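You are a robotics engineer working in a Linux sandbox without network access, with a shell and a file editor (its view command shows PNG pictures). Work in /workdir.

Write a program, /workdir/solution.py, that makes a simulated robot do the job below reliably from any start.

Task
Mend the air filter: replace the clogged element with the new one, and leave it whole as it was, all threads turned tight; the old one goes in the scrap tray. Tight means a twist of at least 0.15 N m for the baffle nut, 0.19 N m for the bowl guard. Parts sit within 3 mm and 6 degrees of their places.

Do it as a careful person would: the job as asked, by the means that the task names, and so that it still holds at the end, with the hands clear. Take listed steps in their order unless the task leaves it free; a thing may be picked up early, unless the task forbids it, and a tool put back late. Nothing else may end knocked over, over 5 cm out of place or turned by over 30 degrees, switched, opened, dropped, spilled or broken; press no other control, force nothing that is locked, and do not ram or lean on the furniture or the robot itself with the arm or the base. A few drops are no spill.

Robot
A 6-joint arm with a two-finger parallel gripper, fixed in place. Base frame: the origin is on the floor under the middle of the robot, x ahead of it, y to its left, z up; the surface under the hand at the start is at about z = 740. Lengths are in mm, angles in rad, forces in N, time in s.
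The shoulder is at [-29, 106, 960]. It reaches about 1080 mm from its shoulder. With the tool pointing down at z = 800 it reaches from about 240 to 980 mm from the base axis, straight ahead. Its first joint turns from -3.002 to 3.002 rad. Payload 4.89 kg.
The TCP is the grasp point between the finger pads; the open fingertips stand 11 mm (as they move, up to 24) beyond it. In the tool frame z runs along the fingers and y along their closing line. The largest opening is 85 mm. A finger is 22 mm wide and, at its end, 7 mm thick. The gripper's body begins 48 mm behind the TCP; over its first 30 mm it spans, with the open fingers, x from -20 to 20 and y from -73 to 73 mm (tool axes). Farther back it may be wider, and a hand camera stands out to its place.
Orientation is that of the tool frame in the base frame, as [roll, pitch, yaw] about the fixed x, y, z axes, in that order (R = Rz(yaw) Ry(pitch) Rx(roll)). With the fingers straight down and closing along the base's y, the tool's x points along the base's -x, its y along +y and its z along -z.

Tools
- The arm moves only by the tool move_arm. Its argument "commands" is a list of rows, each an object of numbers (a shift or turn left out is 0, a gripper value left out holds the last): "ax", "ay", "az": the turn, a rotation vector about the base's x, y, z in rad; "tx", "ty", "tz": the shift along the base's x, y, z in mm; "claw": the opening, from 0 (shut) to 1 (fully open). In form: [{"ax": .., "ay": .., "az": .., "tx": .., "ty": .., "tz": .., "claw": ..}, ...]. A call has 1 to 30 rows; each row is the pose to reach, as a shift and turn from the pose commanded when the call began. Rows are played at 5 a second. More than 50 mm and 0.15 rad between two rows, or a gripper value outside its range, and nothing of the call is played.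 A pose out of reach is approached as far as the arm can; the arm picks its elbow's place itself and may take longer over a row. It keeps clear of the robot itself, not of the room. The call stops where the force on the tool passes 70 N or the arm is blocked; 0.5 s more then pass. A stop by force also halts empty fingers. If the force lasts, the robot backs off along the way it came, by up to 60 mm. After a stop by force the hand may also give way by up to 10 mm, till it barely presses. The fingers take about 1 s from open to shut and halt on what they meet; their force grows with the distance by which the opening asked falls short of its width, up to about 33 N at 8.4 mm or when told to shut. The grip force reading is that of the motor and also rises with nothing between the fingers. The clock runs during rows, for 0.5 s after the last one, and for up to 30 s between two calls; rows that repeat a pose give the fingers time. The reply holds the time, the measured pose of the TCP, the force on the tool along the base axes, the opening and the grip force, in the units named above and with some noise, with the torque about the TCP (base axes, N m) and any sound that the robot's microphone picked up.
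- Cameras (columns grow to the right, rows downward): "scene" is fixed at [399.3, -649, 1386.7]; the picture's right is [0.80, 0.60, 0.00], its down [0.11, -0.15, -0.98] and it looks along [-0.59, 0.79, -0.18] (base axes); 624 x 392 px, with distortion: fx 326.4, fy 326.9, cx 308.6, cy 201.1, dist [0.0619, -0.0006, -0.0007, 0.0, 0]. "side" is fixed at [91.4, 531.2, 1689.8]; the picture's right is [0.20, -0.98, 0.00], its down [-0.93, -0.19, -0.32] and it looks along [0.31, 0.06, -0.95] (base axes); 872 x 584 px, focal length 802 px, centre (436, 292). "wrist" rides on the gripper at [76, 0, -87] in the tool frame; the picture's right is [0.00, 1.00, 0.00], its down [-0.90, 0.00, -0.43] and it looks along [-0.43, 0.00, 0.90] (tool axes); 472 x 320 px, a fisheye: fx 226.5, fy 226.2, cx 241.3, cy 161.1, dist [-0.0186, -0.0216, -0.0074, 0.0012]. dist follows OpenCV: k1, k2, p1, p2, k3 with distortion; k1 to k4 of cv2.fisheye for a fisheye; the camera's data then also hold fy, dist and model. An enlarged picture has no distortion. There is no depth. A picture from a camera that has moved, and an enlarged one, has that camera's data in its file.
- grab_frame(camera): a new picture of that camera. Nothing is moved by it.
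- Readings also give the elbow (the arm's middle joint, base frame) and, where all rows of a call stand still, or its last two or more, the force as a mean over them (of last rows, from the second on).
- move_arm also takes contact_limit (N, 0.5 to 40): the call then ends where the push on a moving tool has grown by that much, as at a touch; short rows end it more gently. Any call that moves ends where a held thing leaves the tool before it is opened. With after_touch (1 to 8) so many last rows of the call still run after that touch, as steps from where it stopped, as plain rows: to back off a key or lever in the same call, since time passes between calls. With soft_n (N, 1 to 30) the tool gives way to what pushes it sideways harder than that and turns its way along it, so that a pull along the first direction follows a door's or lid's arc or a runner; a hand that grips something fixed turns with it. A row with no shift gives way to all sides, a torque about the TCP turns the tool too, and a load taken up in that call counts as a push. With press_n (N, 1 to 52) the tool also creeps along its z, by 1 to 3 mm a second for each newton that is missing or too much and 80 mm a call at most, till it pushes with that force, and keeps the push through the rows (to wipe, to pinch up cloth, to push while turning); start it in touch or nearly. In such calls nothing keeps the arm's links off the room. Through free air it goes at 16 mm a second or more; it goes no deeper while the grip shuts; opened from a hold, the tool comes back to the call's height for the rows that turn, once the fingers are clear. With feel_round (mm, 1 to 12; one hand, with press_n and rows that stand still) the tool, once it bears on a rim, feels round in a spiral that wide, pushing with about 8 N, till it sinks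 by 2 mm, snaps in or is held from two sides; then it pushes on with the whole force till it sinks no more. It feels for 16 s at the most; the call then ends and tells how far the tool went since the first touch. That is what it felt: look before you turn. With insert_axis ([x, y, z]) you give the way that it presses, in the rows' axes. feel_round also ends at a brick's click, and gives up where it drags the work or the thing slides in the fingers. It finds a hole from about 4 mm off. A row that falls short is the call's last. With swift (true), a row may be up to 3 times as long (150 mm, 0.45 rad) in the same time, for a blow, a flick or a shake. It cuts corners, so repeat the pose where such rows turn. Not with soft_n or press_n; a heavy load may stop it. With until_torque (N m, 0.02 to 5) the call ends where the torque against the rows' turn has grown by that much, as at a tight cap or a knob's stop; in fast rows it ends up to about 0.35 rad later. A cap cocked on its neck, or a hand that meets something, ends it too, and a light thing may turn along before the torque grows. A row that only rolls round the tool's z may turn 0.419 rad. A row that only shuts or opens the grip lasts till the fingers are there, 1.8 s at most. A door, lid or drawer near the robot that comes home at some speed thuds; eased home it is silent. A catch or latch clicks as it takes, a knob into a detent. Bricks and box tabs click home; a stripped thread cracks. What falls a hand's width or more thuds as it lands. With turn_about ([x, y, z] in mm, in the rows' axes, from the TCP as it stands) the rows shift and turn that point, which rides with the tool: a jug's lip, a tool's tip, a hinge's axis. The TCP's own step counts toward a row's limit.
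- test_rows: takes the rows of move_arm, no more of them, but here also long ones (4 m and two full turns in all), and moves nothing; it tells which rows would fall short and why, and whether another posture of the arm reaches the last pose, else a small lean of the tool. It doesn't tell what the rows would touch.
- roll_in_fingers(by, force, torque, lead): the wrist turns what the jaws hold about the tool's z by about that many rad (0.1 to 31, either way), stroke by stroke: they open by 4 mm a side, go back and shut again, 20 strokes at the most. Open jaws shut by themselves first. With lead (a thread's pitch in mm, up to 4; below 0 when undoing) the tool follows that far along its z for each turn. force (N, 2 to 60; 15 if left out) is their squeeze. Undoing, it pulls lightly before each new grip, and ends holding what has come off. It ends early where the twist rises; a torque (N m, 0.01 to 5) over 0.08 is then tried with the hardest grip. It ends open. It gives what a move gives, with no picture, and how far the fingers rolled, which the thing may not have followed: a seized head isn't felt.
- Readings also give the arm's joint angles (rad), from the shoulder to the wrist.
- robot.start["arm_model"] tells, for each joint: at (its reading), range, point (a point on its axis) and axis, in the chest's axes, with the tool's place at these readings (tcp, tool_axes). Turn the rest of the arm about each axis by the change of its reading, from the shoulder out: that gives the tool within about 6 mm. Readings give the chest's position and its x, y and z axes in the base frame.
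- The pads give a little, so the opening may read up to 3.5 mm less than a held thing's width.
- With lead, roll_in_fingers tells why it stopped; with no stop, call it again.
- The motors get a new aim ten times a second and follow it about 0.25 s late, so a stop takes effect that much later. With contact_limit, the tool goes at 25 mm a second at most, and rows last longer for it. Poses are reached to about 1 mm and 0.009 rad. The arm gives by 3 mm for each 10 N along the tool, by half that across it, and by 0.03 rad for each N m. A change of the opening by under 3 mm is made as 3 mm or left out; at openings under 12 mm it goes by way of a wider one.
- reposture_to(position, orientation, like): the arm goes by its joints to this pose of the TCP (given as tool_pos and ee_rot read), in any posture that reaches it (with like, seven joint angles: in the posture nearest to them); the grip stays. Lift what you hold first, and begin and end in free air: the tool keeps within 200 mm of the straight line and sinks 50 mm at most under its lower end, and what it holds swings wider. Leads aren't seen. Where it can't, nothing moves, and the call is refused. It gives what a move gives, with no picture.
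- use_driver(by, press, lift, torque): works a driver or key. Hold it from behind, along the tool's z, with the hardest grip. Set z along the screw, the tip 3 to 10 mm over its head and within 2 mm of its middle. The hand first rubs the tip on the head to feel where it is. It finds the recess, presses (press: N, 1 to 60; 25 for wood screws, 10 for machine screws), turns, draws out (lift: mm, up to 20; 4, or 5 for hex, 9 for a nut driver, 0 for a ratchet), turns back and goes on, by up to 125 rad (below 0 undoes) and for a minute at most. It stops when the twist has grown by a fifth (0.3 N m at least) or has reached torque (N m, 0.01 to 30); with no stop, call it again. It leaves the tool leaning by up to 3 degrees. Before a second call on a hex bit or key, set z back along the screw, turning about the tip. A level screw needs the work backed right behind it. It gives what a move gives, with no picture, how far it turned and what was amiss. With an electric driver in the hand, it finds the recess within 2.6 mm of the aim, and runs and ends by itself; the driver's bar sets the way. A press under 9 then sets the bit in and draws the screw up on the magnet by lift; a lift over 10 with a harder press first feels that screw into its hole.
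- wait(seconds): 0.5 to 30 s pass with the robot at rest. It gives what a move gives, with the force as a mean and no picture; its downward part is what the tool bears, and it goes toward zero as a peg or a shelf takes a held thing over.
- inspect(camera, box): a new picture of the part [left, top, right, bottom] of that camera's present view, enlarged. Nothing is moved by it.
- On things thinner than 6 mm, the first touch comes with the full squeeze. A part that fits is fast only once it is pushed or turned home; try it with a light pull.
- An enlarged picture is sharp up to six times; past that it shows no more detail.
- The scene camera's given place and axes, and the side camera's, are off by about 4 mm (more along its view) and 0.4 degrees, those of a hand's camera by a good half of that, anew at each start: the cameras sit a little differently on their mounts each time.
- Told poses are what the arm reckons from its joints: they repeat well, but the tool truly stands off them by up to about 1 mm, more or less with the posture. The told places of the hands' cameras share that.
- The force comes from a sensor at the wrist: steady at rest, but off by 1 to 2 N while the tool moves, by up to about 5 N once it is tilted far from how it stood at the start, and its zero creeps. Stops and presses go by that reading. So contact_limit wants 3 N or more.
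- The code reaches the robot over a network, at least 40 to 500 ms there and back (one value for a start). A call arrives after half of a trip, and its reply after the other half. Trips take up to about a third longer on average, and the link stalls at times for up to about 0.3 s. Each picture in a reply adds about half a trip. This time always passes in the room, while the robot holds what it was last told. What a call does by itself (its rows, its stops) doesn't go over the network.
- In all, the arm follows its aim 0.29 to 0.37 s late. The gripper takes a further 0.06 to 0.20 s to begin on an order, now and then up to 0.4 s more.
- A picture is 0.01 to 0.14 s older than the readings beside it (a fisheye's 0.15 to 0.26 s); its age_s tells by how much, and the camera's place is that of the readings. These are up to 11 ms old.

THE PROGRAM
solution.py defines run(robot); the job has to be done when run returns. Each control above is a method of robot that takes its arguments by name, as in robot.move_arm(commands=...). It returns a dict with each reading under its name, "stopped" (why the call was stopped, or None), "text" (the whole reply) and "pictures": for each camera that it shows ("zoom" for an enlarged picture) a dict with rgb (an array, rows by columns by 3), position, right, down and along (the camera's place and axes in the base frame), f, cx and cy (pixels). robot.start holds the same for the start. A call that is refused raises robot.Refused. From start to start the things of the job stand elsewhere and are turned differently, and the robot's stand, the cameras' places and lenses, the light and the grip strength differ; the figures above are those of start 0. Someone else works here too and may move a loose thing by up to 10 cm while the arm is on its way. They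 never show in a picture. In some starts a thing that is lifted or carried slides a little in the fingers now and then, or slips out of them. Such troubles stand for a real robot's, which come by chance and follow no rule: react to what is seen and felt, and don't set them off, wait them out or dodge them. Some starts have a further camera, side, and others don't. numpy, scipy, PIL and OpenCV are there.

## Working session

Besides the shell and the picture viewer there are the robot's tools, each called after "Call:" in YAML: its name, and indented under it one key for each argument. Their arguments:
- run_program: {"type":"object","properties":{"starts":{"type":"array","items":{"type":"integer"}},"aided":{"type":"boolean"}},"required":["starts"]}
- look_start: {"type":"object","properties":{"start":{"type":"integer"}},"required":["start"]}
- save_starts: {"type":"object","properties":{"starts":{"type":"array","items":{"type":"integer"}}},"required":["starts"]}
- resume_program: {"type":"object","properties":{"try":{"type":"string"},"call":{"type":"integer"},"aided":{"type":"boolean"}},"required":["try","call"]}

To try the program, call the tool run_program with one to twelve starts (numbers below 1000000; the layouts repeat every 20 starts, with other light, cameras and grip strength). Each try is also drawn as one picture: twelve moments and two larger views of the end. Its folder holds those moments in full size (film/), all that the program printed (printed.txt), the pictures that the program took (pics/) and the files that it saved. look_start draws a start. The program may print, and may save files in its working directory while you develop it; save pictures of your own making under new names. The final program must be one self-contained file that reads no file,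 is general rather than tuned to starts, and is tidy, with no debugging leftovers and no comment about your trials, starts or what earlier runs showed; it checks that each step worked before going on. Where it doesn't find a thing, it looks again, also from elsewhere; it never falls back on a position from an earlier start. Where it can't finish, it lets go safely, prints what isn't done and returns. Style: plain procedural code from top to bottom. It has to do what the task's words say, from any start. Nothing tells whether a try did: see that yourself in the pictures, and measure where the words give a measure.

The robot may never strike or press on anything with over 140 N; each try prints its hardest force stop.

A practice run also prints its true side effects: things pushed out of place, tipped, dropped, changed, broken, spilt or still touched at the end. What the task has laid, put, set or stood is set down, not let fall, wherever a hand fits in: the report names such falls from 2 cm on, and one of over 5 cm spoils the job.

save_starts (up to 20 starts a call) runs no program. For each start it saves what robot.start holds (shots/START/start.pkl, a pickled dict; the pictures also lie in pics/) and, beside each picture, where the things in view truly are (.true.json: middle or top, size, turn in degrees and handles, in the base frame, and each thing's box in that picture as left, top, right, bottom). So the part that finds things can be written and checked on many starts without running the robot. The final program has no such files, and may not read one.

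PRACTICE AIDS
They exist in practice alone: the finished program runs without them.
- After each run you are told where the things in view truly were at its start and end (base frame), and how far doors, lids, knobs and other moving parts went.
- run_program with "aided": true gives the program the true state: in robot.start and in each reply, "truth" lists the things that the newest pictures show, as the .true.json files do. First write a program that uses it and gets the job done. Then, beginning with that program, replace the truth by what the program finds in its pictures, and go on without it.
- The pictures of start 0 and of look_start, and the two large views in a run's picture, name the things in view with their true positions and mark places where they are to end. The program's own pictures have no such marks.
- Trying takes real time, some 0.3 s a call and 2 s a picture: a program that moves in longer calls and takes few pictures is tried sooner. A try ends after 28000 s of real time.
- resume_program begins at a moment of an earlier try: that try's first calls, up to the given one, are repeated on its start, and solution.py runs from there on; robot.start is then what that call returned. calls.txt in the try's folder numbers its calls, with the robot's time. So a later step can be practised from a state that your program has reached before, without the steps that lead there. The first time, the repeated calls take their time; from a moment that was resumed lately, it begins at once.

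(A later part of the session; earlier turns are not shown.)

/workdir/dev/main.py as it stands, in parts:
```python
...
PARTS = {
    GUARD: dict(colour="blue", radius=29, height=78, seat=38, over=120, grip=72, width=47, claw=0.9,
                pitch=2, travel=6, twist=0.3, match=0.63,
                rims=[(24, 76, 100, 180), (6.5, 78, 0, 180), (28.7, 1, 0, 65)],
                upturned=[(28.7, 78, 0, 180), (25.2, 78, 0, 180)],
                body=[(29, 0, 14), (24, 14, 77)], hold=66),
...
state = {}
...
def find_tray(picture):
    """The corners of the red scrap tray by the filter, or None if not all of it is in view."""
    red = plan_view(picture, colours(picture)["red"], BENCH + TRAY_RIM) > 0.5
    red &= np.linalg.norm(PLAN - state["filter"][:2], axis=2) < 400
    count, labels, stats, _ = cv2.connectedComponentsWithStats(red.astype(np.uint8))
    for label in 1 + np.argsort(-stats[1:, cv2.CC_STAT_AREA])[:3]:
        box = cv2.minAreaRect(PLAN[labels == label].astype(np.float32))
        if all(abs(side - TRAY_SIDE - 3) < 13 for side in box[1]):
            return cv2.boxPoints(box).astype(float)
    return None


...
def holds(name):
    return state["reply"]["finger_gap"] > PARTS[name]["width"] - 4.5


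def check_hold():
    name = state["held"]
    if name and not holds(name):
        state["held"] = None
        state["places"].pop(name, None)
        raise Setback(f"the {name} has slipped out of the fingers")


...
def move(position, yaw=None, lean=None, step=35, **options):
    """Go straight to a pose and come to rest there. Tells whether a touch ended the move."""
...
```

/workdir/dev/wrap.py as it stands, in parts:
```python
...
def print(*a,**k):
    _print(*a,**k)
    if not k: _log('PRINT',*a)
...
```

```bash
cd /workdir && sed -n 420,760p dev/main.py
```

```text
    return Rotation.from_euler("yz", [-lean, yaw]) * FINGERS_DOWN


def tool_pose():
    return np.array(state["reply"]["tool_pos"]), Rotation.from_euler("xyz", state["reply"]["ee_rot"])


def aim_as_measured():
    """Take the measured pose for the commanded one, with the yaw counted as the wrist has turned."""
    state["aim"], state["turn"] = tool_pose()
    _, closing, fingers = state["turn"].as_matrix().T
    yaw = np.arctan2(-closing[0], closing[1])
    joints = state["reply"]["joint angles"]
    state["yaw"] = yaw + 2 * np.pi * round((joints[0] - joints[-1] - yaw) / (2 * np.pi))
    lean = np.arctan2(fingers @ heading(yaw), -fingers[2])
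    state["lean"] = lean if abs(lean) > 0.06 else 0.0


def holds(name):
    return state["reply"]["finger_gap"] > PARTS[name]["width"] - 4.5


def check_hold():
    name = state["held"]
    if name and not holds(name):
        state["held"] = None
        state["places"].pop(name, None)
        raise Setback(f"the {name} has slipped out of the fingers")


def row(position, turn):
    values = np.r_[position - state["aim"], (turn * state["turn"].inv()).as_rotvec()]
    return dict(zip(("tx", "ty", "tz", "ax", "ay", "az"), map(float, values)))


def move(position, yaw=None, lean=None, step=35, **options):
    """Go straight to a pose and come to rest there. Tells whether a touch ended the move."""
    start = np.r_[state["aim"], state["yaw"], state["lean"]]
    end = np.r_[position, start[3] if yaw is None else yaw, start[4] if lean is None else lean]
    count = 1 + int(max(np.linalg.norm((end - start)[:3]) / step, np.linalg.norm((end - start)[3:]) / 0.1))
    poses = list(np.linspace(start, end, count + 1)[1:])
    for first in range(0, count, 28):
        piece = poses[first:first + 28]
        rows = [row(pose[:3], orientation(*pose[3:])) for pose in piece + piece[-1:] * 2]
        state["reply"] = state["robot"].move_arm(commands=rows, **options)
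        aim, state["yaw"], state["lean"] = piece[-1][:3], *piece[-1][3:]
        missed = tool_pose()[0] - aim
        state["aim"], state["turn"] = aim + 0.3 * missed, orientation(state["yaw"], state["lean"])
        if state["reply"]["stopped"] or np.linalg.norm(missed) > 3:
            aim_as_measured()
        check_hold()
        if state["reply"]["stopped"]:
            return True
    return False


def set_claw(claw):
    state["reply"] = state["robot"].move_arm(commands=[dict(claw=claw)])


def travel(position, yaw=None, lean=0.0):
    """Go up, across and down to a pose, just high enough for the hand and its load to clear everything."""
    yaw = bearing(position) if yaw is None else yaw
    points = hand_points(state["reply"]["finger_gap"])
    if state["held"]:
        part = PARTS[state["held"]]
        points = np.vstack([points] + [UP * part["grip"] + share * part["radius"] * heading(angle)
                                       for share in (0, 0.5, 1) for angle in np.linspace(0, 6.2, 12)])
    heights = grown(obstacles(state["held"]), 12)
    path = np.linspace(np.r_[at(state["aim"], 0), state["yaw"], state["lean"]], np.r_[at(position, 0), yaw, lean], 40)
    clear = 15 + max(overlap(heights, pose[:3] + orientation(*pose[3:]).apply(points)) for pose in path)
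    level = max(clear, min(state["aim"][2], position[2]))
    if (state["aim"][2] < level - 1 and move(at(state["aim"], level))
            or move(at(position, max(level, position[2])), yaw, lean)
            or position[2] < level - 1 and move(position, step=5, contact_limit=10)):
        raise Setback("the arm was stopped on its way")


def in_reach(positions, turn):
    rows = [row(position, turn) for position in positions]
    return not state["robot"].test_rows(commands=rows).get("would fall short")


# ---------------------------------------------------------------- looking about

def viewpoints():
    """Poses from which the bench round the filter is seen, the best one first."""
    centre, yaw = state["filter"], bearing(state["filter"])
    return [(at(centre - back * heading(yaw) + side * heading(yaw + np.pi / 2), BENCH + height), yaw + turn)
            for back, side, height, turn in ((60, 0, 300, 0), (10, 0, 290, 1.2), (10, 0, 290, -1.2),
                                             (200, 0, 300, 0), (60, 150, 300, 0), (60, -150, 300, 0))]


def calibrate(guess):
    """Look at the guard from several sides; that gives its axis and the error of the camera's mounting."""
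    yaw = bearing(guess)
    top = guess[2] + PARTS[GUARD]["height"]
    state["mount error"] = np.zeros(6)
    views = []
    for turn, height in ((0, 105), (2.1, 60), (0, 60), (-2.1, 60), (0, 20)):
        move(at(guess, top + height), yaw + turn)
        picture = close_up(guess + UP * 47, 60)
        foot = recognise(picture, GUARD, guess, 8, 8)
        if foot is not None:
            eye, axes = camera(picture)
            views.append((picture, (foot + UP * PARTS[GUARD]["height"] - eye) @ axes))
            guess = at(foot, guess[2]) if len(views) == 1 else guess
    if len(views) < 4:
        raise Setback("the filter was not seen clearly enough")

    def misfit(unknown):
        terms = [unknown[:3] / 2.5, unknown[3:6] / 0.005]
        for picture, seen in views:
            eye, axes = camera(picture, unknown[:6])
            off = (at(unknown[6:], top) - eye) @ axes - seen
            terms.append(4 * off - 3 * seen * (off @ seen) / (seen @ seen))
        return np.concatenate(terms)

    solution = least_squares(misfit, np.r_[np.zeros(6), guess[:2]]).x
    state["mount error"], state["filter"] = solution[:6], at(solution[6:], BENCH)


def find_filter():
    """Fly over the green mat until the blue guard is seen, and measure it."""
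    mat = plan_view(state["wide"], colours(state["wide"])["mat"], BENCH) > 0.5
    mat &= np.linalg.norm(PLAN - state["base"], axis=2) < 900
    first = bearing(np.median(PLAN[mat], axis=0) if mat.any() else state["aim"])
    seat = BENCH + PARTS[GUARD]["seat"]
    move(at(state["aim"], OVERHEAD))
    for yaw in np.clip(first + np.array([0, 0.25, 0.7, -0.25, -0.7, -1.3, -2, 1.3, 2]), -1.9, 1.9):
        for angle in np.linspace(bearing(state["aim"]), yaw, 2 + int(abs(yaw - bearing(state["aim"]))))[1:]:
            move(at(state["base"], OVERHEAD) + 680 * heading(angle), angle, 0)
        for guess in likely_places(wide_picture(), GUARD, seat):
            foot = measure(GUARD, guess, 24)
            if foot is not None and distance(foot, state["base"]) < 880:
                move(at(foot, BENCH + 290), bearing(foot))
                calibrate(foot)
                for name in (GUARD, BOWL, NUT, OLD):
                    state["places"][name] = seat_of(name)
                return
    raise Setback("the filter was not found")


def seat_of(name):
    return state["filter"] + UP * PARTS[name]["seat"]


def spot_part(picture, name):
    """Note where a part stands on the bench, if the wide picture shows it. Tells whether it does."""
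    for guess in likely_places(picture, name, BENCH, state["places"].get(name, state["filter"])):
        foot = measure(name, guess, 0.6 * PARTS[name]["radius"] + 4)
        if foot is not None:
            state["places"][name] = foot
            return True
    return False


def survey():
    """Find the scrap tray and the new element, and map the bench."""
    pictures = []
    move(at(state["aim"], BENCH + 300))
    for position, yaw in viewpoints():
        move(position, yaw)
        pictures.append(wide_picture())
        if state["tray"] is None:
            state["tray"] = find_tray(pictures[-1])
        if NEW not in state["places"]:
            spot_part(pictures[-1], NEW)
        if len(pictures) >= 4 and state["tray"] is not None and NEW in state["places"]:
            map_bench(pictures)
            return
    raise Setback("the scrap tray or the new element was not found")


def look_round():
    """See from above whether the tray and the loose parts are still where they were."""
    travel(*viewpoints()[0])
    picture = wide_picture()
    tray = find_tray(picture)
    if tray is not None:
        state["tray"] = tray
    for name, foot in list(state["places"].items()):
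        if foot[2] == BENCH and name != state["held"]:
            if all(distance(foot, place) > 15 for place in likely_places(picture, name, BENCH, foot)):
                spot_part(picture, name)


def search(name):
    """Find a loose part. Gives its middle and axis if it has fallen over, None if it stands."""
    for position, yaw in viewpoints():
        travel(position, yaw)
        picture = wide_picture()
        if spot_part(picture, name):
            return None
        poses = [measure_fallen(name, guess)
                 for guess in likely_places(picture, name, BENCH, state["places"].get(name, state["filter"]))]
        for middle, axis in filter(None, poses):
            if height_at(state["fixtures"], middle) < 30:
                across = np.arctan2(axis[0], -axis[1]) - bearing(middle)
                travel(middle + UP * 110, bearing(middle) + np.arctan(np.tan(across)))
                if spot_part(wide_picture(), name):
                    return None
                pose = measure_fallen(name, middle)
                if pose is not None:
                    return pose
    raise Setback(f"the {name} was not found")


def on_filter(name, turns=(0, 0.9, -0.9)):
    """The foot of the part if it is seen on the filter from any of these sides, else None."""
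    seat = seat_of(name)
    for turn in turns:
        travel(seat + UP * (PARTS[name]["height"] + 60), bearing(seat) + turn)
        foot = measure(name, seat + UP * 4, 8, 9)
        if foot is not None:
            return foot
    return None


# ---------------------------------------------------------------- handling the parts

def close_on(name):
    set_claw(0)
    if not holds(name):
        raise Setback(f"the fingers have missed the {name}")
    state["held"] = name


def let_go(name):
    state["held"] = None
    set_claw(PARTS[name]["claw"])


def roll(name, direction, **options):
    """Turn a part along the whole of its thread. Tells why that ended, if anything ended it."""
    part = PARTS[name]
    state["held"] = None
    rolled = 0
    while rolled < 2 * np.pi * (part["travel"] + 4) / part["pitch"]:
        state["reply"] = state["robot"].roll_in_fingers(by=direction * 30, lead=direction * part["pitch"], **options)
        aim_as_measured()
        if state["reply"]["stopped"]:
            return state["reply"]["stopped"]
        rolled += max(abs(state["reply"]["fingers rolled"]), 3)
    return ""


def seated(name, foot):
    slack = 2 if "pitch" in PARTS[name] else 3.5
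    return foot is not None and distance(foot, state["filter"]) < 3.5 and abs(foot[2] - seat_of(name)[2]) < slack


def reach_down(name, foot):
    """Lower the open fingers round a part that is on the filter."""
    foot = seat_of(name) if seated(name, foot) else foot
    set_claw(PARTS[name]["claw"])
    if move(foot + UP * PARTS[name]["grip"], step=5, contact_limit=6):
        raise Setback(f"the fingers met something on their way to the {name}")


def lift_off(name, foot):
    """Take a part that is on the filter, undoing its thread if it has one, and lift it clear."""
    part = PARTS[name]
    reach_down(name, foot)
    if "pitch" in part:
        if foot[2] > seat_of(name)[2] + part["travel"] - 2:  # At the very start of its thread it may jam.
            state["reply"] = state["robot"].roll_in_fingers(by=7, lead=part["pitch"], torque=part["twist"])
        if "come off" not in roll(name, -1, force=40):
            raise Setback(f"the {name} has not come off its thread")
    close_on(name)
    if move(at(state["aim"], BENCH + part["over"] + part["grip"] + 15), step=5, contact_limit=15):
        let_go(name)
        raise Setback(f"the {name} is stuck")


def choose_grasp(name, foot):
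    """The yaw and lean at which the hand has room round a standing part and the arm reaches it."""
    part = PARTS[name]
    heights = obstacles(name)
    maps = [grown(heights, margin) for margin in (3, 9, 15)]
    points = hand_points(85 * part["claw"])
    options = []
    for lean in (0, 0.1, 0.2, 0.3, 0.45, 0.6):
        for turn in np.linspace(-1.5, 1.5, 13) if lean == 0 else np.linspace(-0.75, 0.75, 7):
            pose = orientation(bearing(foot) + turn, lean)
            hand = grasp_point(name, foot, pose) + pose.apply(points)
            crowding = sum(max(overlap(heights, hand), 0) for heights in maps)
            options.append((crowding + 4 * abs(turn) + (40 + 20 * lean if lean else 0), bearing(foot) + turn, lean))
    too_far = []
    for _, yaw, lean in sorted(options):
        gain = lean * np.cos(yaw - bearing(foot))
        if all(gain > tried + 0.02 for tried in too_far):
            point = grasp_point(name, foot, orientation(yaw, lean)) + 10 * heading(bearing(foot))
            if in_reach([point + UP * 100, point], orientation(yaw, lean)):
                return yaw, lean
            too_far.append(gain)
    raise Setback(f"the {name} is out of reach")


def grasp_point(name, foot, turn):
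    """The TCP that lays the fingertips on a standing part as an upright grasp would."""
    return foot + UP * (PARTS[name]["grip"] - 18) - 18 * turn.apply(UP) + UP * 11 * abs(turn.apply([1, 0, 0])[2])


def note_touch():
    """Take it that something stands under the fingertips, so that the next grasp is another."""
    for side in (-1, 1):
        tip = state["aim"] + state["turn"].apply([0, side * (state["reply"]["finger_gap"] / 2 + 4), 18])
        cv2.circle(state["fixtures"], cell(tip).tolist(), 2, float(tip[2] - BENCH + 12), -1)


def pick_up(name):
    """Grasp a part that stands on the bench, if it is where it was last seen. Tells whether it was."""
    part = PARTS[name]
    foot = state["places"][name]
    yaw, lean = choose_grasp(name, foot)
    turn = orientation(yaw, lean)
    set_claw(part["claw"])
    travel(grasp_point(name, foot, turn) + UP * 55, yaw, lean)
    foot = measure(name, foot)
    if foot is None:
        return False
    state["places"][name] = foot
    point = grasp_point(name, foot, turn)
    move(point + UP * 40)
    touched = move(point, step=5, contact_limit=5)
    if touched:
        note_touch()
    seen = None if touched else measure(name, foot)
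    if seen is None or distance(seen, foot) > 3:
        move(at(state["aim"], point[2] + 55))
        return False
    close_on(name)
    return True


def set_down(name, place, yaw=None):
    """Lower the held part until it stands at a place, let go and draw the hand up."""
    yaw = bearing(place) if yaw is None else yaw
    point = grasp_point(name, place, orientation(yaw, state["lean"]))
    travel(point + UP * 45, yaw, state["lean"])
```

```bash
cd /workdir && sed -n 760,1200p dev/main.py
```

```text
    travel(point + UP * 45, yaw, state["lean"])
    if move(point + UP * 14, step=5, contact_limit=5):
        cv2.circle(state["fixtures"], cell(place).tolist(), int(30 / CELL), 45, -1)
        move(point + UP * 55)
        raise Setback(f"something is in the way where the {name} was to stand")
    lower_and_let_go(name)
    state["places"][name] = place
    move(point + UP * 55)


def lower_and_let_go(name):
    move(at(state["aim"], BENCH + 12), step=2, contact_limit=4)
    let_go(name)


def take_fallen(name, point, yaw, lean, opening):
    """Grasp a fallen part about a point of its axis, with the fingertips just off the bench, and lift it."""
    fingers = orientation(yaw, lean).apply(UP)
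    point = point - fingers * max(10, 24 - (point[2] - BENCH - 2 - 11 * np.sin(lean)) / np.cos(lean))
    set_claw(opening / 85)
    travel(point - 70 * fingers, yaw, lean)
    if move(point, step=3, contact_limit=4) and np.linalg.norm(state["aim"] - point) > 5:
        note_touch()
        move(point - 70 * fingers)
        raise Setback(f"the fingers met something on their way to the {name}")
    close_on(name)
    move(at(state["aim"], BENCH + 170), step=20)


def turn_over(name, middle, axis):
    """Give a fallen part a quarter turn towards upright, or first put it where there is room for that."""
    part = PARTS[name]
    place, yaw = room_to_turn(name)
    upturned = axis[2] < -0.9
    top = middle + UP * (part["height"] / 2 - 7)
    if name in (OLD, NEW) and axis @ heading(yaw) > 0:
        axis = -axis
    lies_at = yaw if upturned else np.arctan2(-axis[1], -axis[0])
    if distance(middle, place) < 40 and np.cos(lies_at - yaw) > 0.9:
        point = top if upturned else middle + axis * (part["hold"] - part["height"] / 2)
        take_fallen(name, point, wrapped(lies_at, middle), LEAN_TAKING, 2 * part["radius"] + 16)
        travel(at(place, BENCH + 170), yaw, LEAN_PUTTING)
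    else:
        points = [top] if upturned else [middle + axis * share * (part["height"] - 16) for share in (0, -0.45, 0.45)]
        heights = grown(obstacles(name), 3)
        options = []
        for skew in np.arange(16) * np.pi / 8:
            length = 0 if upturned else part["height"] * abs(np.sin(skew))
            opening = 10 + length + 2 * part["radius"] * (1 if upturned else abs(np.cos(skew)))
            hand = UP * 10 + orientation(lies_at + skew, 0).apply(hand_points(opening))
            if opening <= 85 and np.cos(lies_at + skew - bearing(middle)) > -0.8:
                options += [(overlap(heights, point + hand) + 0.2 * length + 3 * abs(np.sin(2 * skew))
                             + 0.1 * distance(point, middle), skew, opening, point)
                            for point in (points if length < 1 else points[:1])]
        _, skew, opening, point = min(options, key=lambda option: option[0])
        take_fallen(name, point, wrapped(lies_at + skew, middle), 0, opening)
        turn = np.clip(wrapped(yaw + skew, place) - bearing(place), -2.5, 2.5)
        travel(at(place, BENCH + 170), bearing(place) + turn)
    move(at(place, BENCH + 110))
    lower_and_let_go(name)
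    state["places"][name] = place
    move(at(state["aim"], BENCH + 170), step=20)


def make_room(name):
    """Stand the loose parts that crowd this one further off. Tells whether there were any."""
    crowd = [other for other, foot in state["places"].items()
             if other != name and foot[2] == BENCH and distance(foot, state["places"][name]) < 80]
    for other in crowd:
        if pick_up(other):
            set_down(other, free_spot(other))
    return bool(crowd)


def stand_up(name):
    """Find a loose part and see to it that it stands upright."""
    for attempt in range(8):
        pose = search(name)
        if pose is None:
            return
        state["places"][name] = at(pose[0], BENCH)
        if attempt or not make_room(name):
            turn_over(name, *pose)
    raise Setback(f"the {name} could not be stood up")


def fetch(name):
    """End with the part upright in the downward hand. A far one is first stood nearer."""
    for attempt in range(6):
        if name not in state["places"] or not pick_up(name):
            stand_up(name)
            if attempt == 2:
                make_room(name)
        elif state["lean"]:
            set_down(name, free_spot(name))
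        else:
            return
    raise Setback(f"the {name} could not be picked up")


def lower_onto_filter(name):
    """Line the held part up by how it is seen to sit in the fingers, and lower it as far as it goes."""
    part = PARTS[name]
    home = seat_of(name) + UP * part.get("travel", 0)
    travel(state["filter"] + UP * (part["over"] + part["grip"] + 15))
    foot = measure(name, tool_pose()[0] - UP * part["grip"], 6, 10)
    if foot is None:
        raise Setback(f"the {name} sits askew in the fingers")
    point = home + tool_pose()[0] - foot
    move(at(point, point[2] - home[2] + BENCH + part["over"] + 3))
    if not move(point + UP * 5, step=4, contact_limit=6):
        move(point - UP * 5, step=1.5, contact_limit=5)
    if state["aim"][2] > point[2] + 2.5:
        state["reply"] = state["robot"].move_arm(commands=[{}] * 3, press_n=8, feel_round=4)
        aim_as_measured()
        check_hold()
    if state["aim"][2] > point[2] + 4:
        move(at(state["aim"], BENCH + part["over"] + part["grip"] + 15), step=5)
        raise Setback(f"the {name} would not go down to its place")


# ---------------------------------------------------------------- the steps of the job

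def take_off(name):
    look_round()
    foot = on_filter(name)
    if foot is not None:
        state["places"][name] = foot
        lift_off(name, foot)
        set_down(name, free_spot(name))
    if foot is None or measure(name, state["places"][name]) is None:
        stand_up(name)


def old_element_in_tray():
    for position, yaw in viewpoints():
        travel(position, yaw)
        picture = wide_picture()
        tray = find_tray(picture)
        if tray is not None:
            state["tray"] = tray
            floor = tray - 0.25 * (tray - tray.mean(0))
            inside = cv2.fillConvexPoly(np.zeros(PLAN.shape[:2], np.float32), cell(floor), 1)
            brown = plan_view(picture, colours(picture)["brown"], BENCH + 20)
            return (inside * ring_mean(brown, 0, 10)).max() > 0.5
    raise Setback("the scrap tray was not found")


def scrap_old_element():
    foot = on_filter(OLD)
    if foot is not None:
        state["places"][OLD] = foot
        lift_off(OLD, foot)
    elif not old_element_in_tray():
        stand_up(OLD)
        fetch(OLD)
    if state["held"]:
        for _ in range(4):
            middle = at(state["tray"].mean(0), BENCH + TRAY_FLOOR)
            travel(middle + 55 * heading(bearing(middle)) + UP * 150)
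            tray = find_tray(wide_picture())
            if tray is None:
                look_round()
            else:
                state["tray"] = tray
                if distance(tray.mean(0), middle) < 10:
                    break
        middle = at(state["tray"].mean(0), BENCH + TRAY_FLOOR)
        set_down(OLD, middle, choose_grasp(OLD, middle)[0])
        if not old_element_in_tray():
            raise Setback("the clogged element is not in the scrap tray")
    state["places"].pop(OLD, None)


def put_on(name):
    part = PARTS[name]
    foot = on_filter(name) if name in state["begun"] else None
    state["begun"].add(name)
    if foot is None:
        look_round()
        fetch(name)
        lower_onto_filter(name)
    elif seated(name, foot):
        reach_down(name, foot)
    else:
        lift_off(name, foot)
        lower_onto_filter(name)
    state["places"][name] = seat_of(name)
    if "pitch" in part and "rose to the torque" not in roll(name, 1, force=15, torque=part["twist"]):
        raise Setback(f"the {name} has not come tight")
    let_go(name)
    if not seated(name, on_filter(name)):
        raise Setback(f"the {name} is not in its place")


def free_the_hand():
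    """Stand what is held on the mat, open the fingers and go up."""
    name = state["held"]
    for _ in range(3):
        if state["held"]:
            try:
                set_down(name, free_spot(name))
            except Setback as setback:
                print(f"free the hand: {setback}")
    if state["held"]:
        state["held"] = None
        lower_and_let_go(name)
    set_claw(min(1, state["reply"]["finger_gap"] / 85 + 0.1))
    move(at(state["aim"], max(state["aim"][2], BENCH + 190)))


def run(robot):
    state.clear()
    state.update({"robot": robot, "reply": robot.start, "wide": robot.start["pictures"]["wrist"],
                  "base": np.add(robot.start["chest position"], robot.start["arm_model"]["point"][0])[:2],
                  "mount error": np.zeros(6), "mat rgb": MAT_RGB,
                  "places": {}, "tray": None, "held": None, "begun": set()})
    aim_as_measured()
    steps = [
        ("find the filter", find_filter),
        ("find the tray and the new element", survey),
        ("take off the bowl guard", take_off, GUARD),
        ("take off the bowl", take_off, BOWL),
        ("take off the baffle nut", take_off, NUT),
        ("scrap the clogged element", scrap_old_element),
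        ("put on the new element", put_on, NEW),
        ("screw on the baffle nut", put_on, NUT),
        ("put on the bowl", put_on, BOWL),
        ("screw on the bowl guard", put_on, GUARD),
    ]
    for number, (title, step, *arguments) in enumerate(steps):
        for _ in range(5):
            try:
                step(*arguments)
                break
            except (Setback, robot.Refused) as setback:
                print(f"{title}: {setback}")
                free_the_hand()
        else:
            print("Not done: " + "; ".join(later[0] for later in steps[number:]))
            return
    free_the_hand()
    print("The filter is mended.")
```

```bash
cd /workdir && cp dev/main.py dev/main_v3.py && python3 - <<'EOF'
import re
s = open('dev/main.py').read()

s = s.replace('''def holds(name):
    return state["reply"]["finger_gap"] > PARTS[name]["width"] - 4.5
''', '''def holds(name):
    return state["reply"]["finger_gap"] > min(PARTS[name]["width"], PARTS[name]["height"]) - 4.5
''')

s = s.replace('''    """Go straight to a pose and come to rest there. Tells whether a touch ended the move."""''',
 '''    """Go straight to a pose and come to rest there. Tells whether the move was ended on the way."""''')
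s = s.replace('''        check_hold()
        if state["reply"]["stopped"]:
            return True
    return False
''', '''        check_hold()
        if state["reply"]["stopped"] or np.linalg.norm(missed) > 12 and first + 28 < count:
            return True
    return False
''')
open('dev/main.py','w').write(s)
EOF
diff dev/main_v3.py dev/main.py; awk 'length>120' dev/main.py; cat dev/wrap.py; cat dev/drop.py; cat dev/drop2.py; cat dev/stats.py; ls runs | tail -20
```

```text
439c439
<     return state["reply"]["finger_gap"] > PARTS[name]["width"] - 4.5
---
>     return state["reply"]["finger_gap"] > min(PARTS[name]["width"], PARTS[name]["height"]) - 4.5
456c456
<     """Go straight to a pose and come to rest there. Tells whether a touch ended the move."""
---
>     """Go straight to a pose and come to rest there. Tells whether the move was ended on the way."""
471c471
<         if state["reply"]["stopped"]:
---
>         if state["reply"]["stopped"] or np.linalg.norm(missed) > 12 and first + 28 < count:


# ======== development wrapper ========
import pickle as _pk, sys as _sys, traceback as _tb
_D={'n':0,'T':{},'t':0}
_NAMES=('swirl ring','new element','filter bowl','bowl guard','clogged element','baffle nut','scrap tray')
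def _log(*a):
    with open('log.txt','a') as f: print('%6.1f'%_D['t'],*a,file=f)
def _where():
    f=_sys._getframe(2); o=[]
    while f and len(o)<3:
        if not f.f_code.co_name.startswith('_') and f.f_code.co_name not in('call','<listcomp>'): o.append(f.f_code.co_name)
        f=f.f_back
    return '<'.join(o)
class _Proxy:
    def __init__(s,r): s._r=r; s.start=r.start; s.Refused=r.Refused
    def __getattr__(s,k):
        def call(**kw):
            r=getattr(s._r,k)(**kw); _D['t']=r.get('t',_D['t']); _D['c']=_D.get('c',0)+1
            for t in r.get('truth',[]):
                if t['name'] in _NAMES:
                    o=_D['T'].get(t['name'])
                    if o and t['name']!=state.get('held') and np.linalg.norm(np.subtract(o['centre'],t['centre']))>3: _log('     TRUTH moved',t['name'],t['centre'],'tilt',t['tilt'])
                    _D['T'][t['name']]=t
            if k=='test_rows': _log('#%d'%_D['c'],'test',r.get('would fall short'),r['text'][:60])
            elif k in('move_arm','roll_in_fingers','wait'):
                a={x:y for x,y in kw.items() if x!='commands'}
                if k=='move_arm':
                    l=kw['commands'][-1]; a['n']=len(kw['commands'])
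                    if 'tx' in l: a['miss']=np.round(np.array(r['tool_pos'])-state['aim']-[l['tx'],l['ty'],l['tz']],1).tolist()
                    else: a.update(l)
                ex={x:r[x] for x in r if x.startswith(('heard','fingers rolled','out of reach','went','felt'))}
                _log('#%d'%_D['c'],k[:4],_where(),a,r['tool_pos'],r['ee_rot'],'F',r['wrist_force'],'Tz',r['wrist_torque'][2],'gap',r['finger_gap'],ex or '','STOP '+r['stopped'][:70] if r['stopped'] else '')
            return r
        return call
_fit_rims=fit_rims
def fit_rims(picture,name,foot,span,depth):
    f,m=_fit_rims(picture,name,foot,span,depth); _D['m']=(f,m); return f,m
_recognise=recognise
def recognise(picture,name,guess,span,depth):
    r=_recognise(picture,name,guess,span,depth); f,m=_D['m']; _D['n']+=1
    t=_D['T'].get(name); err=np.round(f+[0,0,PARTS[name]['height']/2]-t['centre'],1) if t else ''
    _log('   SEE%03d'%_D['n'],_where(),name,'OK' if r is not None else 'NO',np.round(f,1),'d',np.round(f-guess,1),'m',m.round(2),'err',err)
    _pk.dump(dict(pic=picture,name=name,guess=guess,span=span,depth=depth,ok=r is not None,foot=f,match=m,truth=t,where=_where(),fix=state['mount error'],mat=state['mat rgb'],held=state['held']),open('s%03d.pkl'%_D['n'],'wb'))
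    return r
_fit_lying=fit_lying
def fit_lying(picture,name,guess,angle,span):
    r=_fit_lying(picture,name,guess,angle,span); _D['fl']=_D.get('fl',[])[-3:]+[round(float(r[0]),2)]; _D['fp']=picture; return r
_measure_fallen=measure_fallen
def measure_fallen(name,guess):
    _D['fp']=None; r=_measure_fallen(name,guess); _D['n']+=1; t=_D['T'].get(name)
    if _D['fp'] is None: return r
    _log('   FALLEN%03d'%_D['n'],_where(),name,guess.round(),_D['fl'],_D['m'][1].round(2) if 'upturned' in PARTS[name] else '',r and (r[0].round(1),r[1].round(2)),'truth',t and (t['centre'],t['tilt']))
    _pk.dump(dict(pic=_D['fp'],name=name,guess=guess,pose=r,truth=t,fix=state['mount error'],mat=state['mat rgb']),open('f%03d.pkl'%_D['n'],'wb'))
    return r
_wide_picture=wide_picture
def wide_picture():
    p=_wide_picture(); _D['n']+=1
    _log('   WIDE%03d'%_D['n'],'#%d'%_D['c'],_where())
    _pk.dump(dict(pic=p,truth=dict(_D['T']),where=_where(),state={k:v for k,v in state.items() if k not in('robot','reply','wide','fixtures')}),open('w%03d.pkl'%_D['n'],'wb'))
    return p
_map_bench=map_bench
def map_bench(p):
    _map_bench(p); _pk.dump({k:v for k,v in state.items() if k not in('robot','reply','wide')},open('map.pkl','wb'))
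    _log('   MAP filter',state['filter'].round(1),'fix',state['mount error'].round(3),'tray',state['tray'].mean(0).round(),'new',state['places'][NEW].round())
_print=print
def print(*a,**k):
    _print(*a,**k)
    if not k: _log('PRINT',*a)
_run=run
def run(robot):
    try: _run(_Proxy(robot))
    except Exception: _log(_tb.format_exc()); raise


# ======== development: let go of one carried part on purpose, to practise the recovery ========
import random as _rnd
_R=_rnd.Random(); _DROP=dict(carry=_R.choice(range(8)),frac=_R.uniform(.25,1),n=-1,last=None,done=False)
_move=move
def move(position,yaw=None,lean=None,step=35,**o):
    d=_DROP
    if state['held']!=d['last']:
        d['last']=state['held']
        if state['held']: d['n']+=1
    if state['held'] and not d['done'] and d['n']==d['carry'] and distance(position,state['aim'])>30:
        d['done']=True; f=d['frac']; name=state['held']
        y=state['yaw'] if yaw is None else yaw; l=state['lean'] if lean is None else lean
        _move(state['aim']+f*(position-state['aim']),state['yaw']+f*(y-state['yaw']),state['lean']+f*(l-state['lean']))
        print('DROP',name,'carry',d['carry'],'frac %.2f'%f,'at',state['aim'].round())
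        r=row(state['aim']+(position-state['aim'])*min(1,12/distance(position,state['aim']+1e-3)),state['turn'])
        r2={k:2*v for k,v in r.items()}
        state['reply']=state['robot'].move_arm(commands=[dict(r,claw=PARTS[name]['claw']),r2,r2,r2,r2])
        set_claw(0); aim_as_measured(); check_hold()
    return _move(position,yaw,lean,step,**o)


# ======== development: let go of carried parts on purpose in upright moves, to practise the recovery ========
import random as _rnd
_R=_rnd.Random(); _PLAN={}
_move=move
def move(position,yaw=None,lean=None,step=35,**o):
    name=state['held']
    if name and not state['lean'] and distance(position,state['aim'])<6:
        over=distance(position,state['filter'])<10; key=(name,over,position[2]>state['aim'][2])
        if key not in _PLAN:
            base=seat_of(name)[2] if over else BENCH
            top=(PARTS[name]['over']+13-PARTS[name]['seat']) if over else 60
            _PLAN[key]=base+PARTS[name]['grip']+_R.uniform(12,top) if _R.random()<_P[over] else None
        z=_PLAN[key]
        if z is not None and min(position[2],state['aim'][2])<z<max(position[2],state['aim'][2]):
            _PLAN[key]=None
            _move(at(position,z),yaw,lean,step,**o)
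            print('DROP',name,'over the filter' if over else 'over the bench','going up' if key[2] else 'going down','foot at %.0f'%(z-PARTS[name]['grip']-BENCH))
            state['reply']=state['robot'].move_arm(commands=[dict(claw=(state['reply']['finger_gap']+8)/85)]*5)
            state['reply']=state['robot'].move_arm(commands=[dict(tz=20),dict(tz=45),dict(tz=45)])
            set_claw(0); aim_as_measured(); check_hold()
    return _move(position,yaw,lean,step,**o)
_P={True:.15,False:.05}
import sys,re,glob,numpy as np,collections
T=collections.defaultdict(list);F=collections.defaultdict(list)
for pat in sys.argv[1:]:
  for f in sorted(glob.glob(pat+'/log.txt')):
    for l in open(f):
        m=re.search(r'SEE(\d+) (\S+) (.+?) (OK|NO) \[.*?\] d \[.*?\] m \[(.*?)\] err \[(.*?)\]',l)
        if not m: continue
        mm=np.array(m[5].split(),float); e=np.array(m[6].split(),float); w=m[2].split('<'); w=w[1] if w[0]=='measure' else w[0]
        (T if np.linalg.norm(e[:2])<5 and abs(e[2])<8 else F)[(m[3],w)].append((mm.mean(),mm.min(),f.split('/')[1]+'/'+m[1],m[4],e))
for k,v in sorted(T.items()):
    a=min(v,key=lambda x:x[0]); b=min(v,key=lambda x:x[1]); E=np.array([x[4] for x in v])
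    print('T %-16s %-18s n=%3d mean>=%.2f %s min>=%.2f %s NO=%d'%(*k,len(v),a[0],a[2],b[1],b[2],sum(x[3]=='NO' for x in v)),'dz %.1f..%.1f'%(E[:,2].min(),E[:,2].max()))
for k,v in sorted(F.items()):
    a=max(v,key=lambda x:x[0]); b=max(v,key=lambda x:x[1])
    print('F %-16s %-18s n=%3d mean<=%.2f %s min<=%.2f %s OK=%d'%(*k,len(v),a[0],a[2],b[1],b[2],sum(x[3]=='OK' for x in v)))
024_start168
024_start169
024_start170
024_start171
025_start164
026_start161
027_start164
028_start161
029_start172
029_start173
029_start174
029_start175
029_start176
029_start177
029_start178
029_start179
029_start180
029_start181
029_start182
029_start183
```

View /workdir/start0/pics/000_side.png

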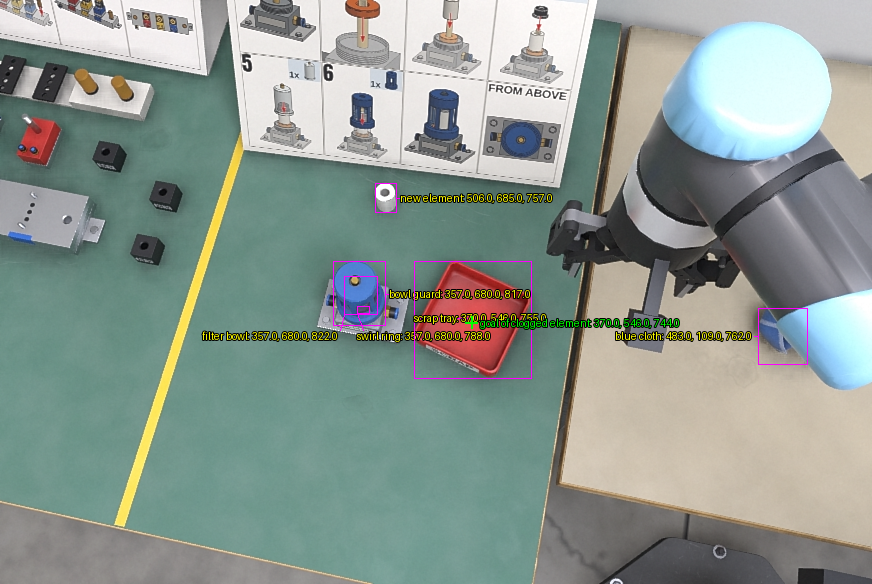

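```bash
cd /workdir && python3 - <<'EOF'
import ast,collections
src=open('dev/main.py').read(); t=ast.parse(src)
loads=collections.Counter(n.id for n in ast.walk(t) if isinstance(n,ast.Name) and isinstance(n.ctx,ast.Load))
for n in t.body:
    if isinstance(n,ast.FunctionDef) and not loads[n.name]: print('unused fn',n.name)
    if isinstance(n,ast.Assign):
        for x in ast.walk(n):
            if isinstance(x,ast.Name) and isinstance(x.ctx,ast.Store) and not loads[x.id]: print('unused const',x.id)
for f in [n for n in t.body if isinstance(n,ast.FunctionDef)]:
    l={x.id for x in ast.walk(f) if isinstance(x,ast.Name) and isinstance(x.ctx,ast.Load)}
    s={x.id for x in ast.walk(f) if isinstance(x,ast.Name) and isinstance(x.ctx,ast.Store)}|{a.arg for a in f.args.args}
    if s-l-{'_'}: print(f.name,'unused locals',s-l-{'_'})
EOF
grep -n -i -E "truth|trial|start [0-9]|debug|open\(" dev/main.py
```

```text
unused fn run
find_tray unused locals {'count'}
```

```bash
cd /workdir && sed -i 's/    count, labels, stats, _ = cv2.connectedComponentsWithStats/    _, labels, stats, _ = cv2.connectedComponentsWithStats/' dev/main.py && cp dev/main.py solution.py && python3 -c "import ast;ast.parse(open('solution.py').read())"
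```

```text
(no output)
```

Call:
run_program:
  starts: [200,201,202,203,204,205,206,207,208,209]

```text
start 200: the program ran to its end; ended at 885 s after 200 calls; force stops 0; side effects: none; picture: runs/030_start200/film.png
truly, at the start (base frame, mm): swirl ring middle [357.0, 680.0, 788.0], turned -90.0 degrees; new element middle [506.0, 685.0, 757.0], turned 58.0 degrees; filter bowl middle [357.0, 680.0, 822.0], turned -90.0 degrees; baffle nut middle [357.0, 680.0, 834.0], turned -90.0 degrees; bowl guard middle [357.0, 680.0, 817.0], turned -90.0 degrees; clogged element middle [357.0, 680.0, 809.0], turned -90.0 degrees; filter scrap top [370.0, 546.0, 744.0], turned -105.0 degrees; blue cloth middle [483.0, 109.0, 762.0], its own corners [[404.0, 168.0, 756.0], [462.0, 105.0, 741.0], [422.0, 50.0, 760.0], [570.0, 173.0, 741.0]], 26% lying open; sealant stick middle [455.0, -105.0, 774.0], turned -82.0 degrees; oil bottle middle [530.0, -140.0, 787.0], turned -82.0 degrees
truly, at the end (base frame, mm): swirl ring middle [357.0, 680.0, 788.0], turned -90.0 degrees; new element middle [357.0, 680.0, 809.0], turned 83.0 degrees; filter bowl middle [357.0, 680.0, 822.0], turned -85.0 degrees; baffle nut middle [357.0, 680.0, 834.0], turned -102.0 degrees; bowl guard middle [357.0, 680.0, 817.0], turned -72.0 degrees; clogged element middle [371.0, 546.0, 761.0], turned -97.0 degrees; filter scrap top [370.0, 546.0, 744.0], turned -105.0 degrees; scrap tray middle [370.0, 546.0, 755.0], turned -105.0 degrees; air filter leaflet middle [653.0, 685.0, 873.0], turned -86.0 degrees; solenoid coil middle [377.0, 963.0, 754.0], turned -90.0 degrees; solenoid coil middle [452.0, 963.0, 754.0], turned -90.0 degrees; solenoid coil middle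 [492.0, 1053.0, 754.0], turned -90.0 degrees
The filter is mended.

start 201: the program ran to its end; ended at 881 s after 182 calls; force stops 0; side effects: none; picture: runs/030_start201/film.png
truly, at the start (base frame, mm): new element middle [428.0, 658.0, 757.0], turned -64.0 degrees; filter bowl middle [357.0, 730.0, 822.0], turned -90.0 degrees; bowl guard middle [357.0, 730.0, 817.0], turned -90.0 degrees; clogged element middle [357.0, 730.0, 809.0], turned -90.0 degrees; filter scrap top [284.0, 591.0, 744.0], turned -115.0 degrees; scrap tray middle [284.0, 591.0, 755.0], turned -115.0 degrees
truly, at the end (base frame, mm): swirl ring middle [357.0, 730.0, 788.0], turned -89.0 degrees; new element middle [357.0, 729.0, 809.0], turned -14.0 degrees; filter bowl middle [357.0, 730.0, 822.0], turned -89.0 degrees; baffle nut middle [357.0, 730.0, 834.0], turned -103.0 degrees; bowl guard middle [357.0, 730.0, 817.0], turned -72.0 degrees; clogged element middle [285.0, 590.0, 761.0], turned -89.0 degrees; filter scrap top [284.0, 591.0, 744.0], turned -115.0 degrees; scrap tray middle [284.0, 591.0, 755.0], turned -115.0 degrees; air filter leaflet middle [617.0, 742.0, 873.0], turned -105.0 degrees; solenoid coil middle [377.0, 1013.0, 754.0], turned -90.0 degrees; solenoid coil middle [452.0, 1013.0, 754.0], turned -90.0 degrees; solenoid coil middle [492.0, 1103.0, 754.0], turned -90.0 degrees
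The filter is mended.

start 202: the program ran to its end; ended at 903 s after 180 calls; force stops 0; side effects: none; picture: runs/030_start202/film.png
truly, at the start (base frame, mm): swirl ring middle [357.0, 780.0, 788.0], turned -90.0 degrees; new element middle [274.0, 762.0, 757.0], turned -89.0 degrees; filter bowl middle [357.0, 780.0, 822.0], turned -90.0 degrees; bowl guard middle [357.0, 780.0, 817.0], turned -90.0 degrees; clogged element middle [357.0, 780.0, 809.0], turned -90.0 degrees; filter scrap top [297.0, 653.0, 744.0], turned -115.0 degrees
truly, at the end (base frame, mm): swirl ring middle [357.0, 780.0, 788.0], turned -90.0 degrees; new element middle [357.0, 781.0, 809.0], turned -151.0 degrees; filter bowl middle [357.0, 781.0, 822.0], turned -90.0 degrees; baffle nut middle [357.0, 780.0, 834.0], turned -105.0 degrees; bowl guard middle [357.0, 780.0, 817.0], turned -89.0 degrees; clogged element middle [297.0, 653.0, 761.0], turned -88.0 degrees; filter scrap top [297.0, 653.0, 744.0], turned -115.0 degrees; scrap tray middle [297.0, 653.0, 755.0], turned -115.0 degrees; air filter leaflet middle [646.0, 823.0, 873.0], turned -77.0 degrees; solenoid coil middle [377.0, 1063.0, 754.0], turned -90.0 degrees; solenoid coil middle [452.0, 1063.0, 754.0], turned -90.0 degrees; solenoid coil middle [492.0, 1153.0, 754.0], turned -90.0 degrees
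The filter is mended.

start 203: the program ran to its end; ended at 929 s after 187 calls; force stops 0; side effects: none; picture: runs/030_start203/film.png
truly, at the start (base frame, mm): swirl ring middle [630.0, -407.0, 788.0], turned -180.0 degrees; new element middle [781.0, -400.0, 757.0], turned -106.0 degrees; filter bowl middle [630.0, -407.0, 822.0], turned 180.0 degrees; bowl guard middle [630.0, -407.0, 817.0], turned 180.0 degrees; clogged element middle [630.0, -407.0, 809.0], turned -180.0 degrees; filter scrap top [459.0, -414.0, 744.0], turned 162.0 degrees; scrap tray middle [459.0, -414.0, 755.0], turned 162.0 degrees
truly, at the end (base frame, mm): swirl ring middle [630.0, -407.0, 788.0], turned 180.0 degrees; new element middle [630.0, -407.0, 809.0], turned -112.0 degrees; filter bowl middle [630.0, -407.0, 822.0], turned 179.0 degrees; baffle nut middle [630.0, -407.0, 834.0], turned 148.0 degrees; bowl guard middle [630.0, -407.0, 817.0], turned -176.0 degrees; clogged element middle [458.0, -414.0, 761.0], turned 169.0 degrees; filter scrap top [459.0, -414.0, 744.0], turned 162.0 degrees; scrap tray middle [459.0, -414.0, 755.0], turned 162.0 degrees; air filter leaflet middle [640.0, -673.0, 873.0], turned -174.0 degrees; solenoid coil middle [913.0, -427.0, 754.0], turned -180.0 degrees; solenoid coil middle [913.0, -502.0, 754.0], turned -180.0 degrees; solenoid coil middle [1003.0, -542.0, 754.0], turned -180.0 degrees
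The filter is mended.

start 204: the program ran to its end; ended at 872 s after 181 calls; force stops 0; side effects: none; picture: runs/030_start204/film.png
truly, at the start (base frame, mm): new element middle [486.0, 753.0, 757.0], turned 125.0 degrees; filter bowl middle [407.0, 730.0, 822.0], turned -90.0 degrees; bowl guard middle [407.0, 730.0, 817.0], turned -90.0 degrees; clogged element middle [407.0, 730.0, 809.0], turned -90.0 degrees; filter scrap top [438.0, 596.0, 744.0], turned -77.0 degrees
truly, at the end (base frame, mm): swirl ring middle [407.0, 730.0, 788.0], turned -90.0 degrees; new element middle [407.0, 730.0, 809.0], turned 157.0 degrees; filter bowl middle [407.0, 731.0, 822.0], turned -90.0 degrees; baffle nut middle [407.0, 730.0, 834.0], turned -119.0 degrees; bowl guard middle [407.0, 730.0, 817.0], turned -86.0 degrees; clogged element middle [438.0, 596.0, 761.0], turned -98.0 degrees; filter scrap top [438.0, 596.0, 744.0], turned -77.0 degrees; scrap tray middle [438.0, 596.0, 755.0], turned -77.0 degrees; air filter leaflet middle [701.0, 725.0, 873.0], turned -87.0 degrees; solenoid coil middle [427.0, 1013.0, 754.0], turned -90.0 degrees; solenoid coil middle [502.0, 1013.0, 754.0], turned -90.0 degrees; solenoid coil middle [542.0, 1103.0, 754.0], turned -90.0 degrees
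The filter is mended.

start 205: the program ran to its end; ended at 876 s after 185 calls; force stops 0; side effects: none; picture: runs/030_start205/film.png
truly, at the start (base frame, mm): new element middle [388.0, 798.0, 757.0], turned 93.0 degrees; filter bowl middle [357.0, 630.0, 822.0], turned -90.0 degrees; bowl guard middle [357.0, 630.0, 817.0], turned -90.0 degrees; clogged element middle [357.0, 630.0, 809.0], turned -90.0 degrees; filter scrap top [389.0, 466.0, 744.0], turned -118.0 degrees; scrap tray middle [389.0, 466.0, 755.0], turned -118.0 degrees
truly, at the end (base frame, mm): swirl ring middle [357.0, 630.0, 788.0], turned -90.0 degrees; new element middle [357.0, 630.0, 809.0], turned 89.0 degrees; filter bowl middle [357.0, 631.0, 822.0], turned -88.0 degrees; baffle nut middle [357.0, 630.0, 834.0], turned -108.0 degrees; bowl guard middle [357.0, 630.0, 817.0], turned -85.0 degrees; clogged element middle [390.0, 465.0, 761.0], turned -100.0 degrees; filter scrap top [389.0, 466.0, 744.0], turned -118.0 degrees; scrap tray middle [389.0, 466.0, 755.0], turned -118.0 degrees; air filter leaflet middle [662.0, 614.0, 873.0], turned -83.0 degrees; solenoid coil middle [377.0, 913.0, 754.0], turned -90.0 degrees; solenoid coil middle [452.0, 913.0, 754.0], turned -90.0 degrees; solenoid coil middle [492.0, 1003.0, 754.0], turned -90.0 degrees
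The filter is mended.

start 206: the program ran to its end; ended at 931 s after 183 calls; force stops 0; side effects: none; picture: runs/030_start206/film.png
truly, at the start (base frame, mm): new element middle [238.0, 705.0, 757.0], turned -154.0 degrees; filter bowl middle [357.0, 680.0, 822.0], turned -90.0 degrees; bowl guard middle [357.0, 680.0, 817.0], turned -90.0 degrees; clogged element middle [357.0, 680.0, 809.0], turned -90.0 degrees; filter scrap top [364.0, 499.0, 744.0], turned -83.0 degrees
truly, at the end (base frame, mm): swirl ring middle [357.0, 680.0, 788.0], turned -90.0 degrees; new element middle [357.0, 680.0, 809.0], turned -163.0 degrees; filter bowl middle [357.0, 680.0, 822.0], turned -84.0 degrees; baffle nut middle [357.0, 680.0, 834.0], turned -110.0 degrees; bowl guard middle [357.0, 680.0, 817.0], turned -85.0 degrees; clogged element middle [364.0, 498.0, 761.0], turned -99.0 degrees; filter scrap top [364.0, 499.0, 744.0], turned -83.0 degrees; air filter leaflet middle [591.0, 671.0, 873.0], turned -82.0 degrees; scrap tray middle [364.0, 499.0, 755.0], turned -83.0 degrees; solenoid coil middle [377.0, 963.0, 754.0], turned -90.0 degrees; solenoid coil middle [452.0, 963.0, 754.0], turned -90.0 degrees; solenoid coil middle [492.0, 1053.0, 754.0], turned -90.0 degrees
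The filter is mended.

start 207: the program ran to its end; ended at 869 s after 182 calls; force stops 0; side effects: none; picture: runs/030_start207/film.png
truly, at the start (base frame, mm): swirl ring middle [407.0, 630.0, 788.0], turned -90.0 degrees; new element middle [494.0, 701.0, 757.0], turned 160.0 degrees; filter bowl middle [407.0, 630.0, 822.0], turned -90.0 degrees; bowl guard middle [407.0, 630.0, 817.0], turned -90.0 degrees; clogged element middle [407.0, 630.0, 809.0], turned -90.0 degrees; filter scrap top [457.0, 481.0, 744.0], turned -85.0 degrees
truly, at the end (base frame, mm): swirl ring middle [407.0, 630.0, 788.0], turned -90.0 degrees; new element middle [407.0, 631.0, 809.0], turned 164.0 degrees; filter bowl middle [408.0, 630.0, 822.0], turned -89.0 degrees; baffle nut middle [407.0, 630.0, 834.0], turned -113.0 degrees; bowl guard middle [407.0, 630.0, 817.0], turned -85.0 degrees; clogged element middle [457.0, 481.0, 761.0], turned -101.0 degrees; filter scrap top [457.0, 481.0, 744.0], turned -85.0 degrees; scrap tray middle [457.0, 481.0, 755.0], turned -85.0 degrees; air filter leaflet middle [646.0, 607.0, 873.0], turned -94.0 degrees; solenoid coil middle [427.0, 913.0, 754.0], turned -90.0 degrees; solenoid coil middle [502.0, 913.0, 754.0], turned -90.0 degrees; solenoid coil middle [542.0, 1003.0, 754.0], turned -90.0 degrees
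The filter is mended.

start 208: the program ran to its end; ended at 895 s after 196 calls; force stops 0; side effects: none; picture: runs/030_start208/film.png
truly, at the start (base frame, mm): swirl ring middle [407.0, 730.0, 788.0], turned -90.0 degrees; new element middle [461.0, 840.0, 757.0], turned 110.0 degrees; filter bowl middle [407.0, 730.0, 822.0], turned -90.0 degrees; bowl guard middle [407.0, 730.0, 817.0], turned -90.0 degrees; clogged element middle [407.0, 730.0, 809.0], turned -90.0 degrees; filter scrap top [345.0, 594.0, 744.0], turned -78.0 degrees
truly, at the end (base frame, mm): swirl ring middle [407.0, 730.0, 788.0], turned -90.0 degrees; new element middle [407.0, 730.0, 809.0], turned 132.0 degrees; filter bowl middle [407.0, 731.0, 822.0], turned -90.0 degrees; baffle nut middle [407.0, 730.0, 834.0], turned -110.0 degrees; bowl guard middle [407.0, 730.0, 817.0], turned -85.0 degrees; clogged element middle [346.0, 594.0, 761.0], turned -90.0 degrees; filter scrap top [345.0, 594.0, 744.0], turned -78.0 degrees; scrap tray middle [345.0, 594.0, 755.0], turned -78.0 degrees; air filter leaflet middle [656.0, 725.0, 873.0], turned -81.0 degrees; solenoid coil middle [427.0, 1013.0, 754.0], turned -90.0 degrees; solenoid coil middle [502.0, 1013.0, 754.0], turned -90.0 degrees; solenoid coil middle [542.0, 1103.0, 754.0], turned -90.0 degrees
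The filter is mended.

start 209: the program ran to its end; ended at 910 s after 183 calls; force stops 0; side effects: none; picture: runs/030_start209/film.png
truly, at the start (base frame, mm): swirl ring middle [357.0, 780.0, 788.0], turned -90.0 degrees; new element middle [432.0, 730.0, 757.0], turned 110.0 degrees; filter bowl middle [357.0, 780.0, 822.0], turned -90.0 degrees; bowl guard middle [357.0, 780.0, 817.0], turned -90.0 degrees; clogged element middle [357.0, 780.0, 809.0], turned -90.0 degrees; filter scrap top [385.0, 603.0, 744.0], turned -87.0 degrees
truly, at the end (base frame, mm): swirl ring middle [357.0, 780.0, 788.0], turned -90.0 degrees; new element middle [357.0, 779.0, 809.0], turned 159.0 degrees; filter bowl middle [357.0, 781.0, 822.0], turned -90.0 degrees; baffle nut middle [357.0, 780.0, 834.0], turned -104.0 degrees; bowl guard middle [357.0, 780.0, 817.0], turned -89.0 degrees; clogged element middle [385.0, 604.0, 761.0], turned -97.0 degrees; filter scrap top [385.0, 603.0, 744.0], turned -87.0 degrees; scrap tray middle [385.0, 603.0, 755.0], turned -87.0 degrees; air filter leaflet middle [631.0, 774.0, 873.0], turned -86.0 degrees; solenoid coil middle [377.0, 1063.0, 754.0], turned -90.0 degrees; solenoid coil middle [452.0, 1063.0, 754.0], turned -90.0 degrees; solenoid coil middle [492.0, 1153.0, 754.0], turned -90.0 degrees
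The filter is mended.
```

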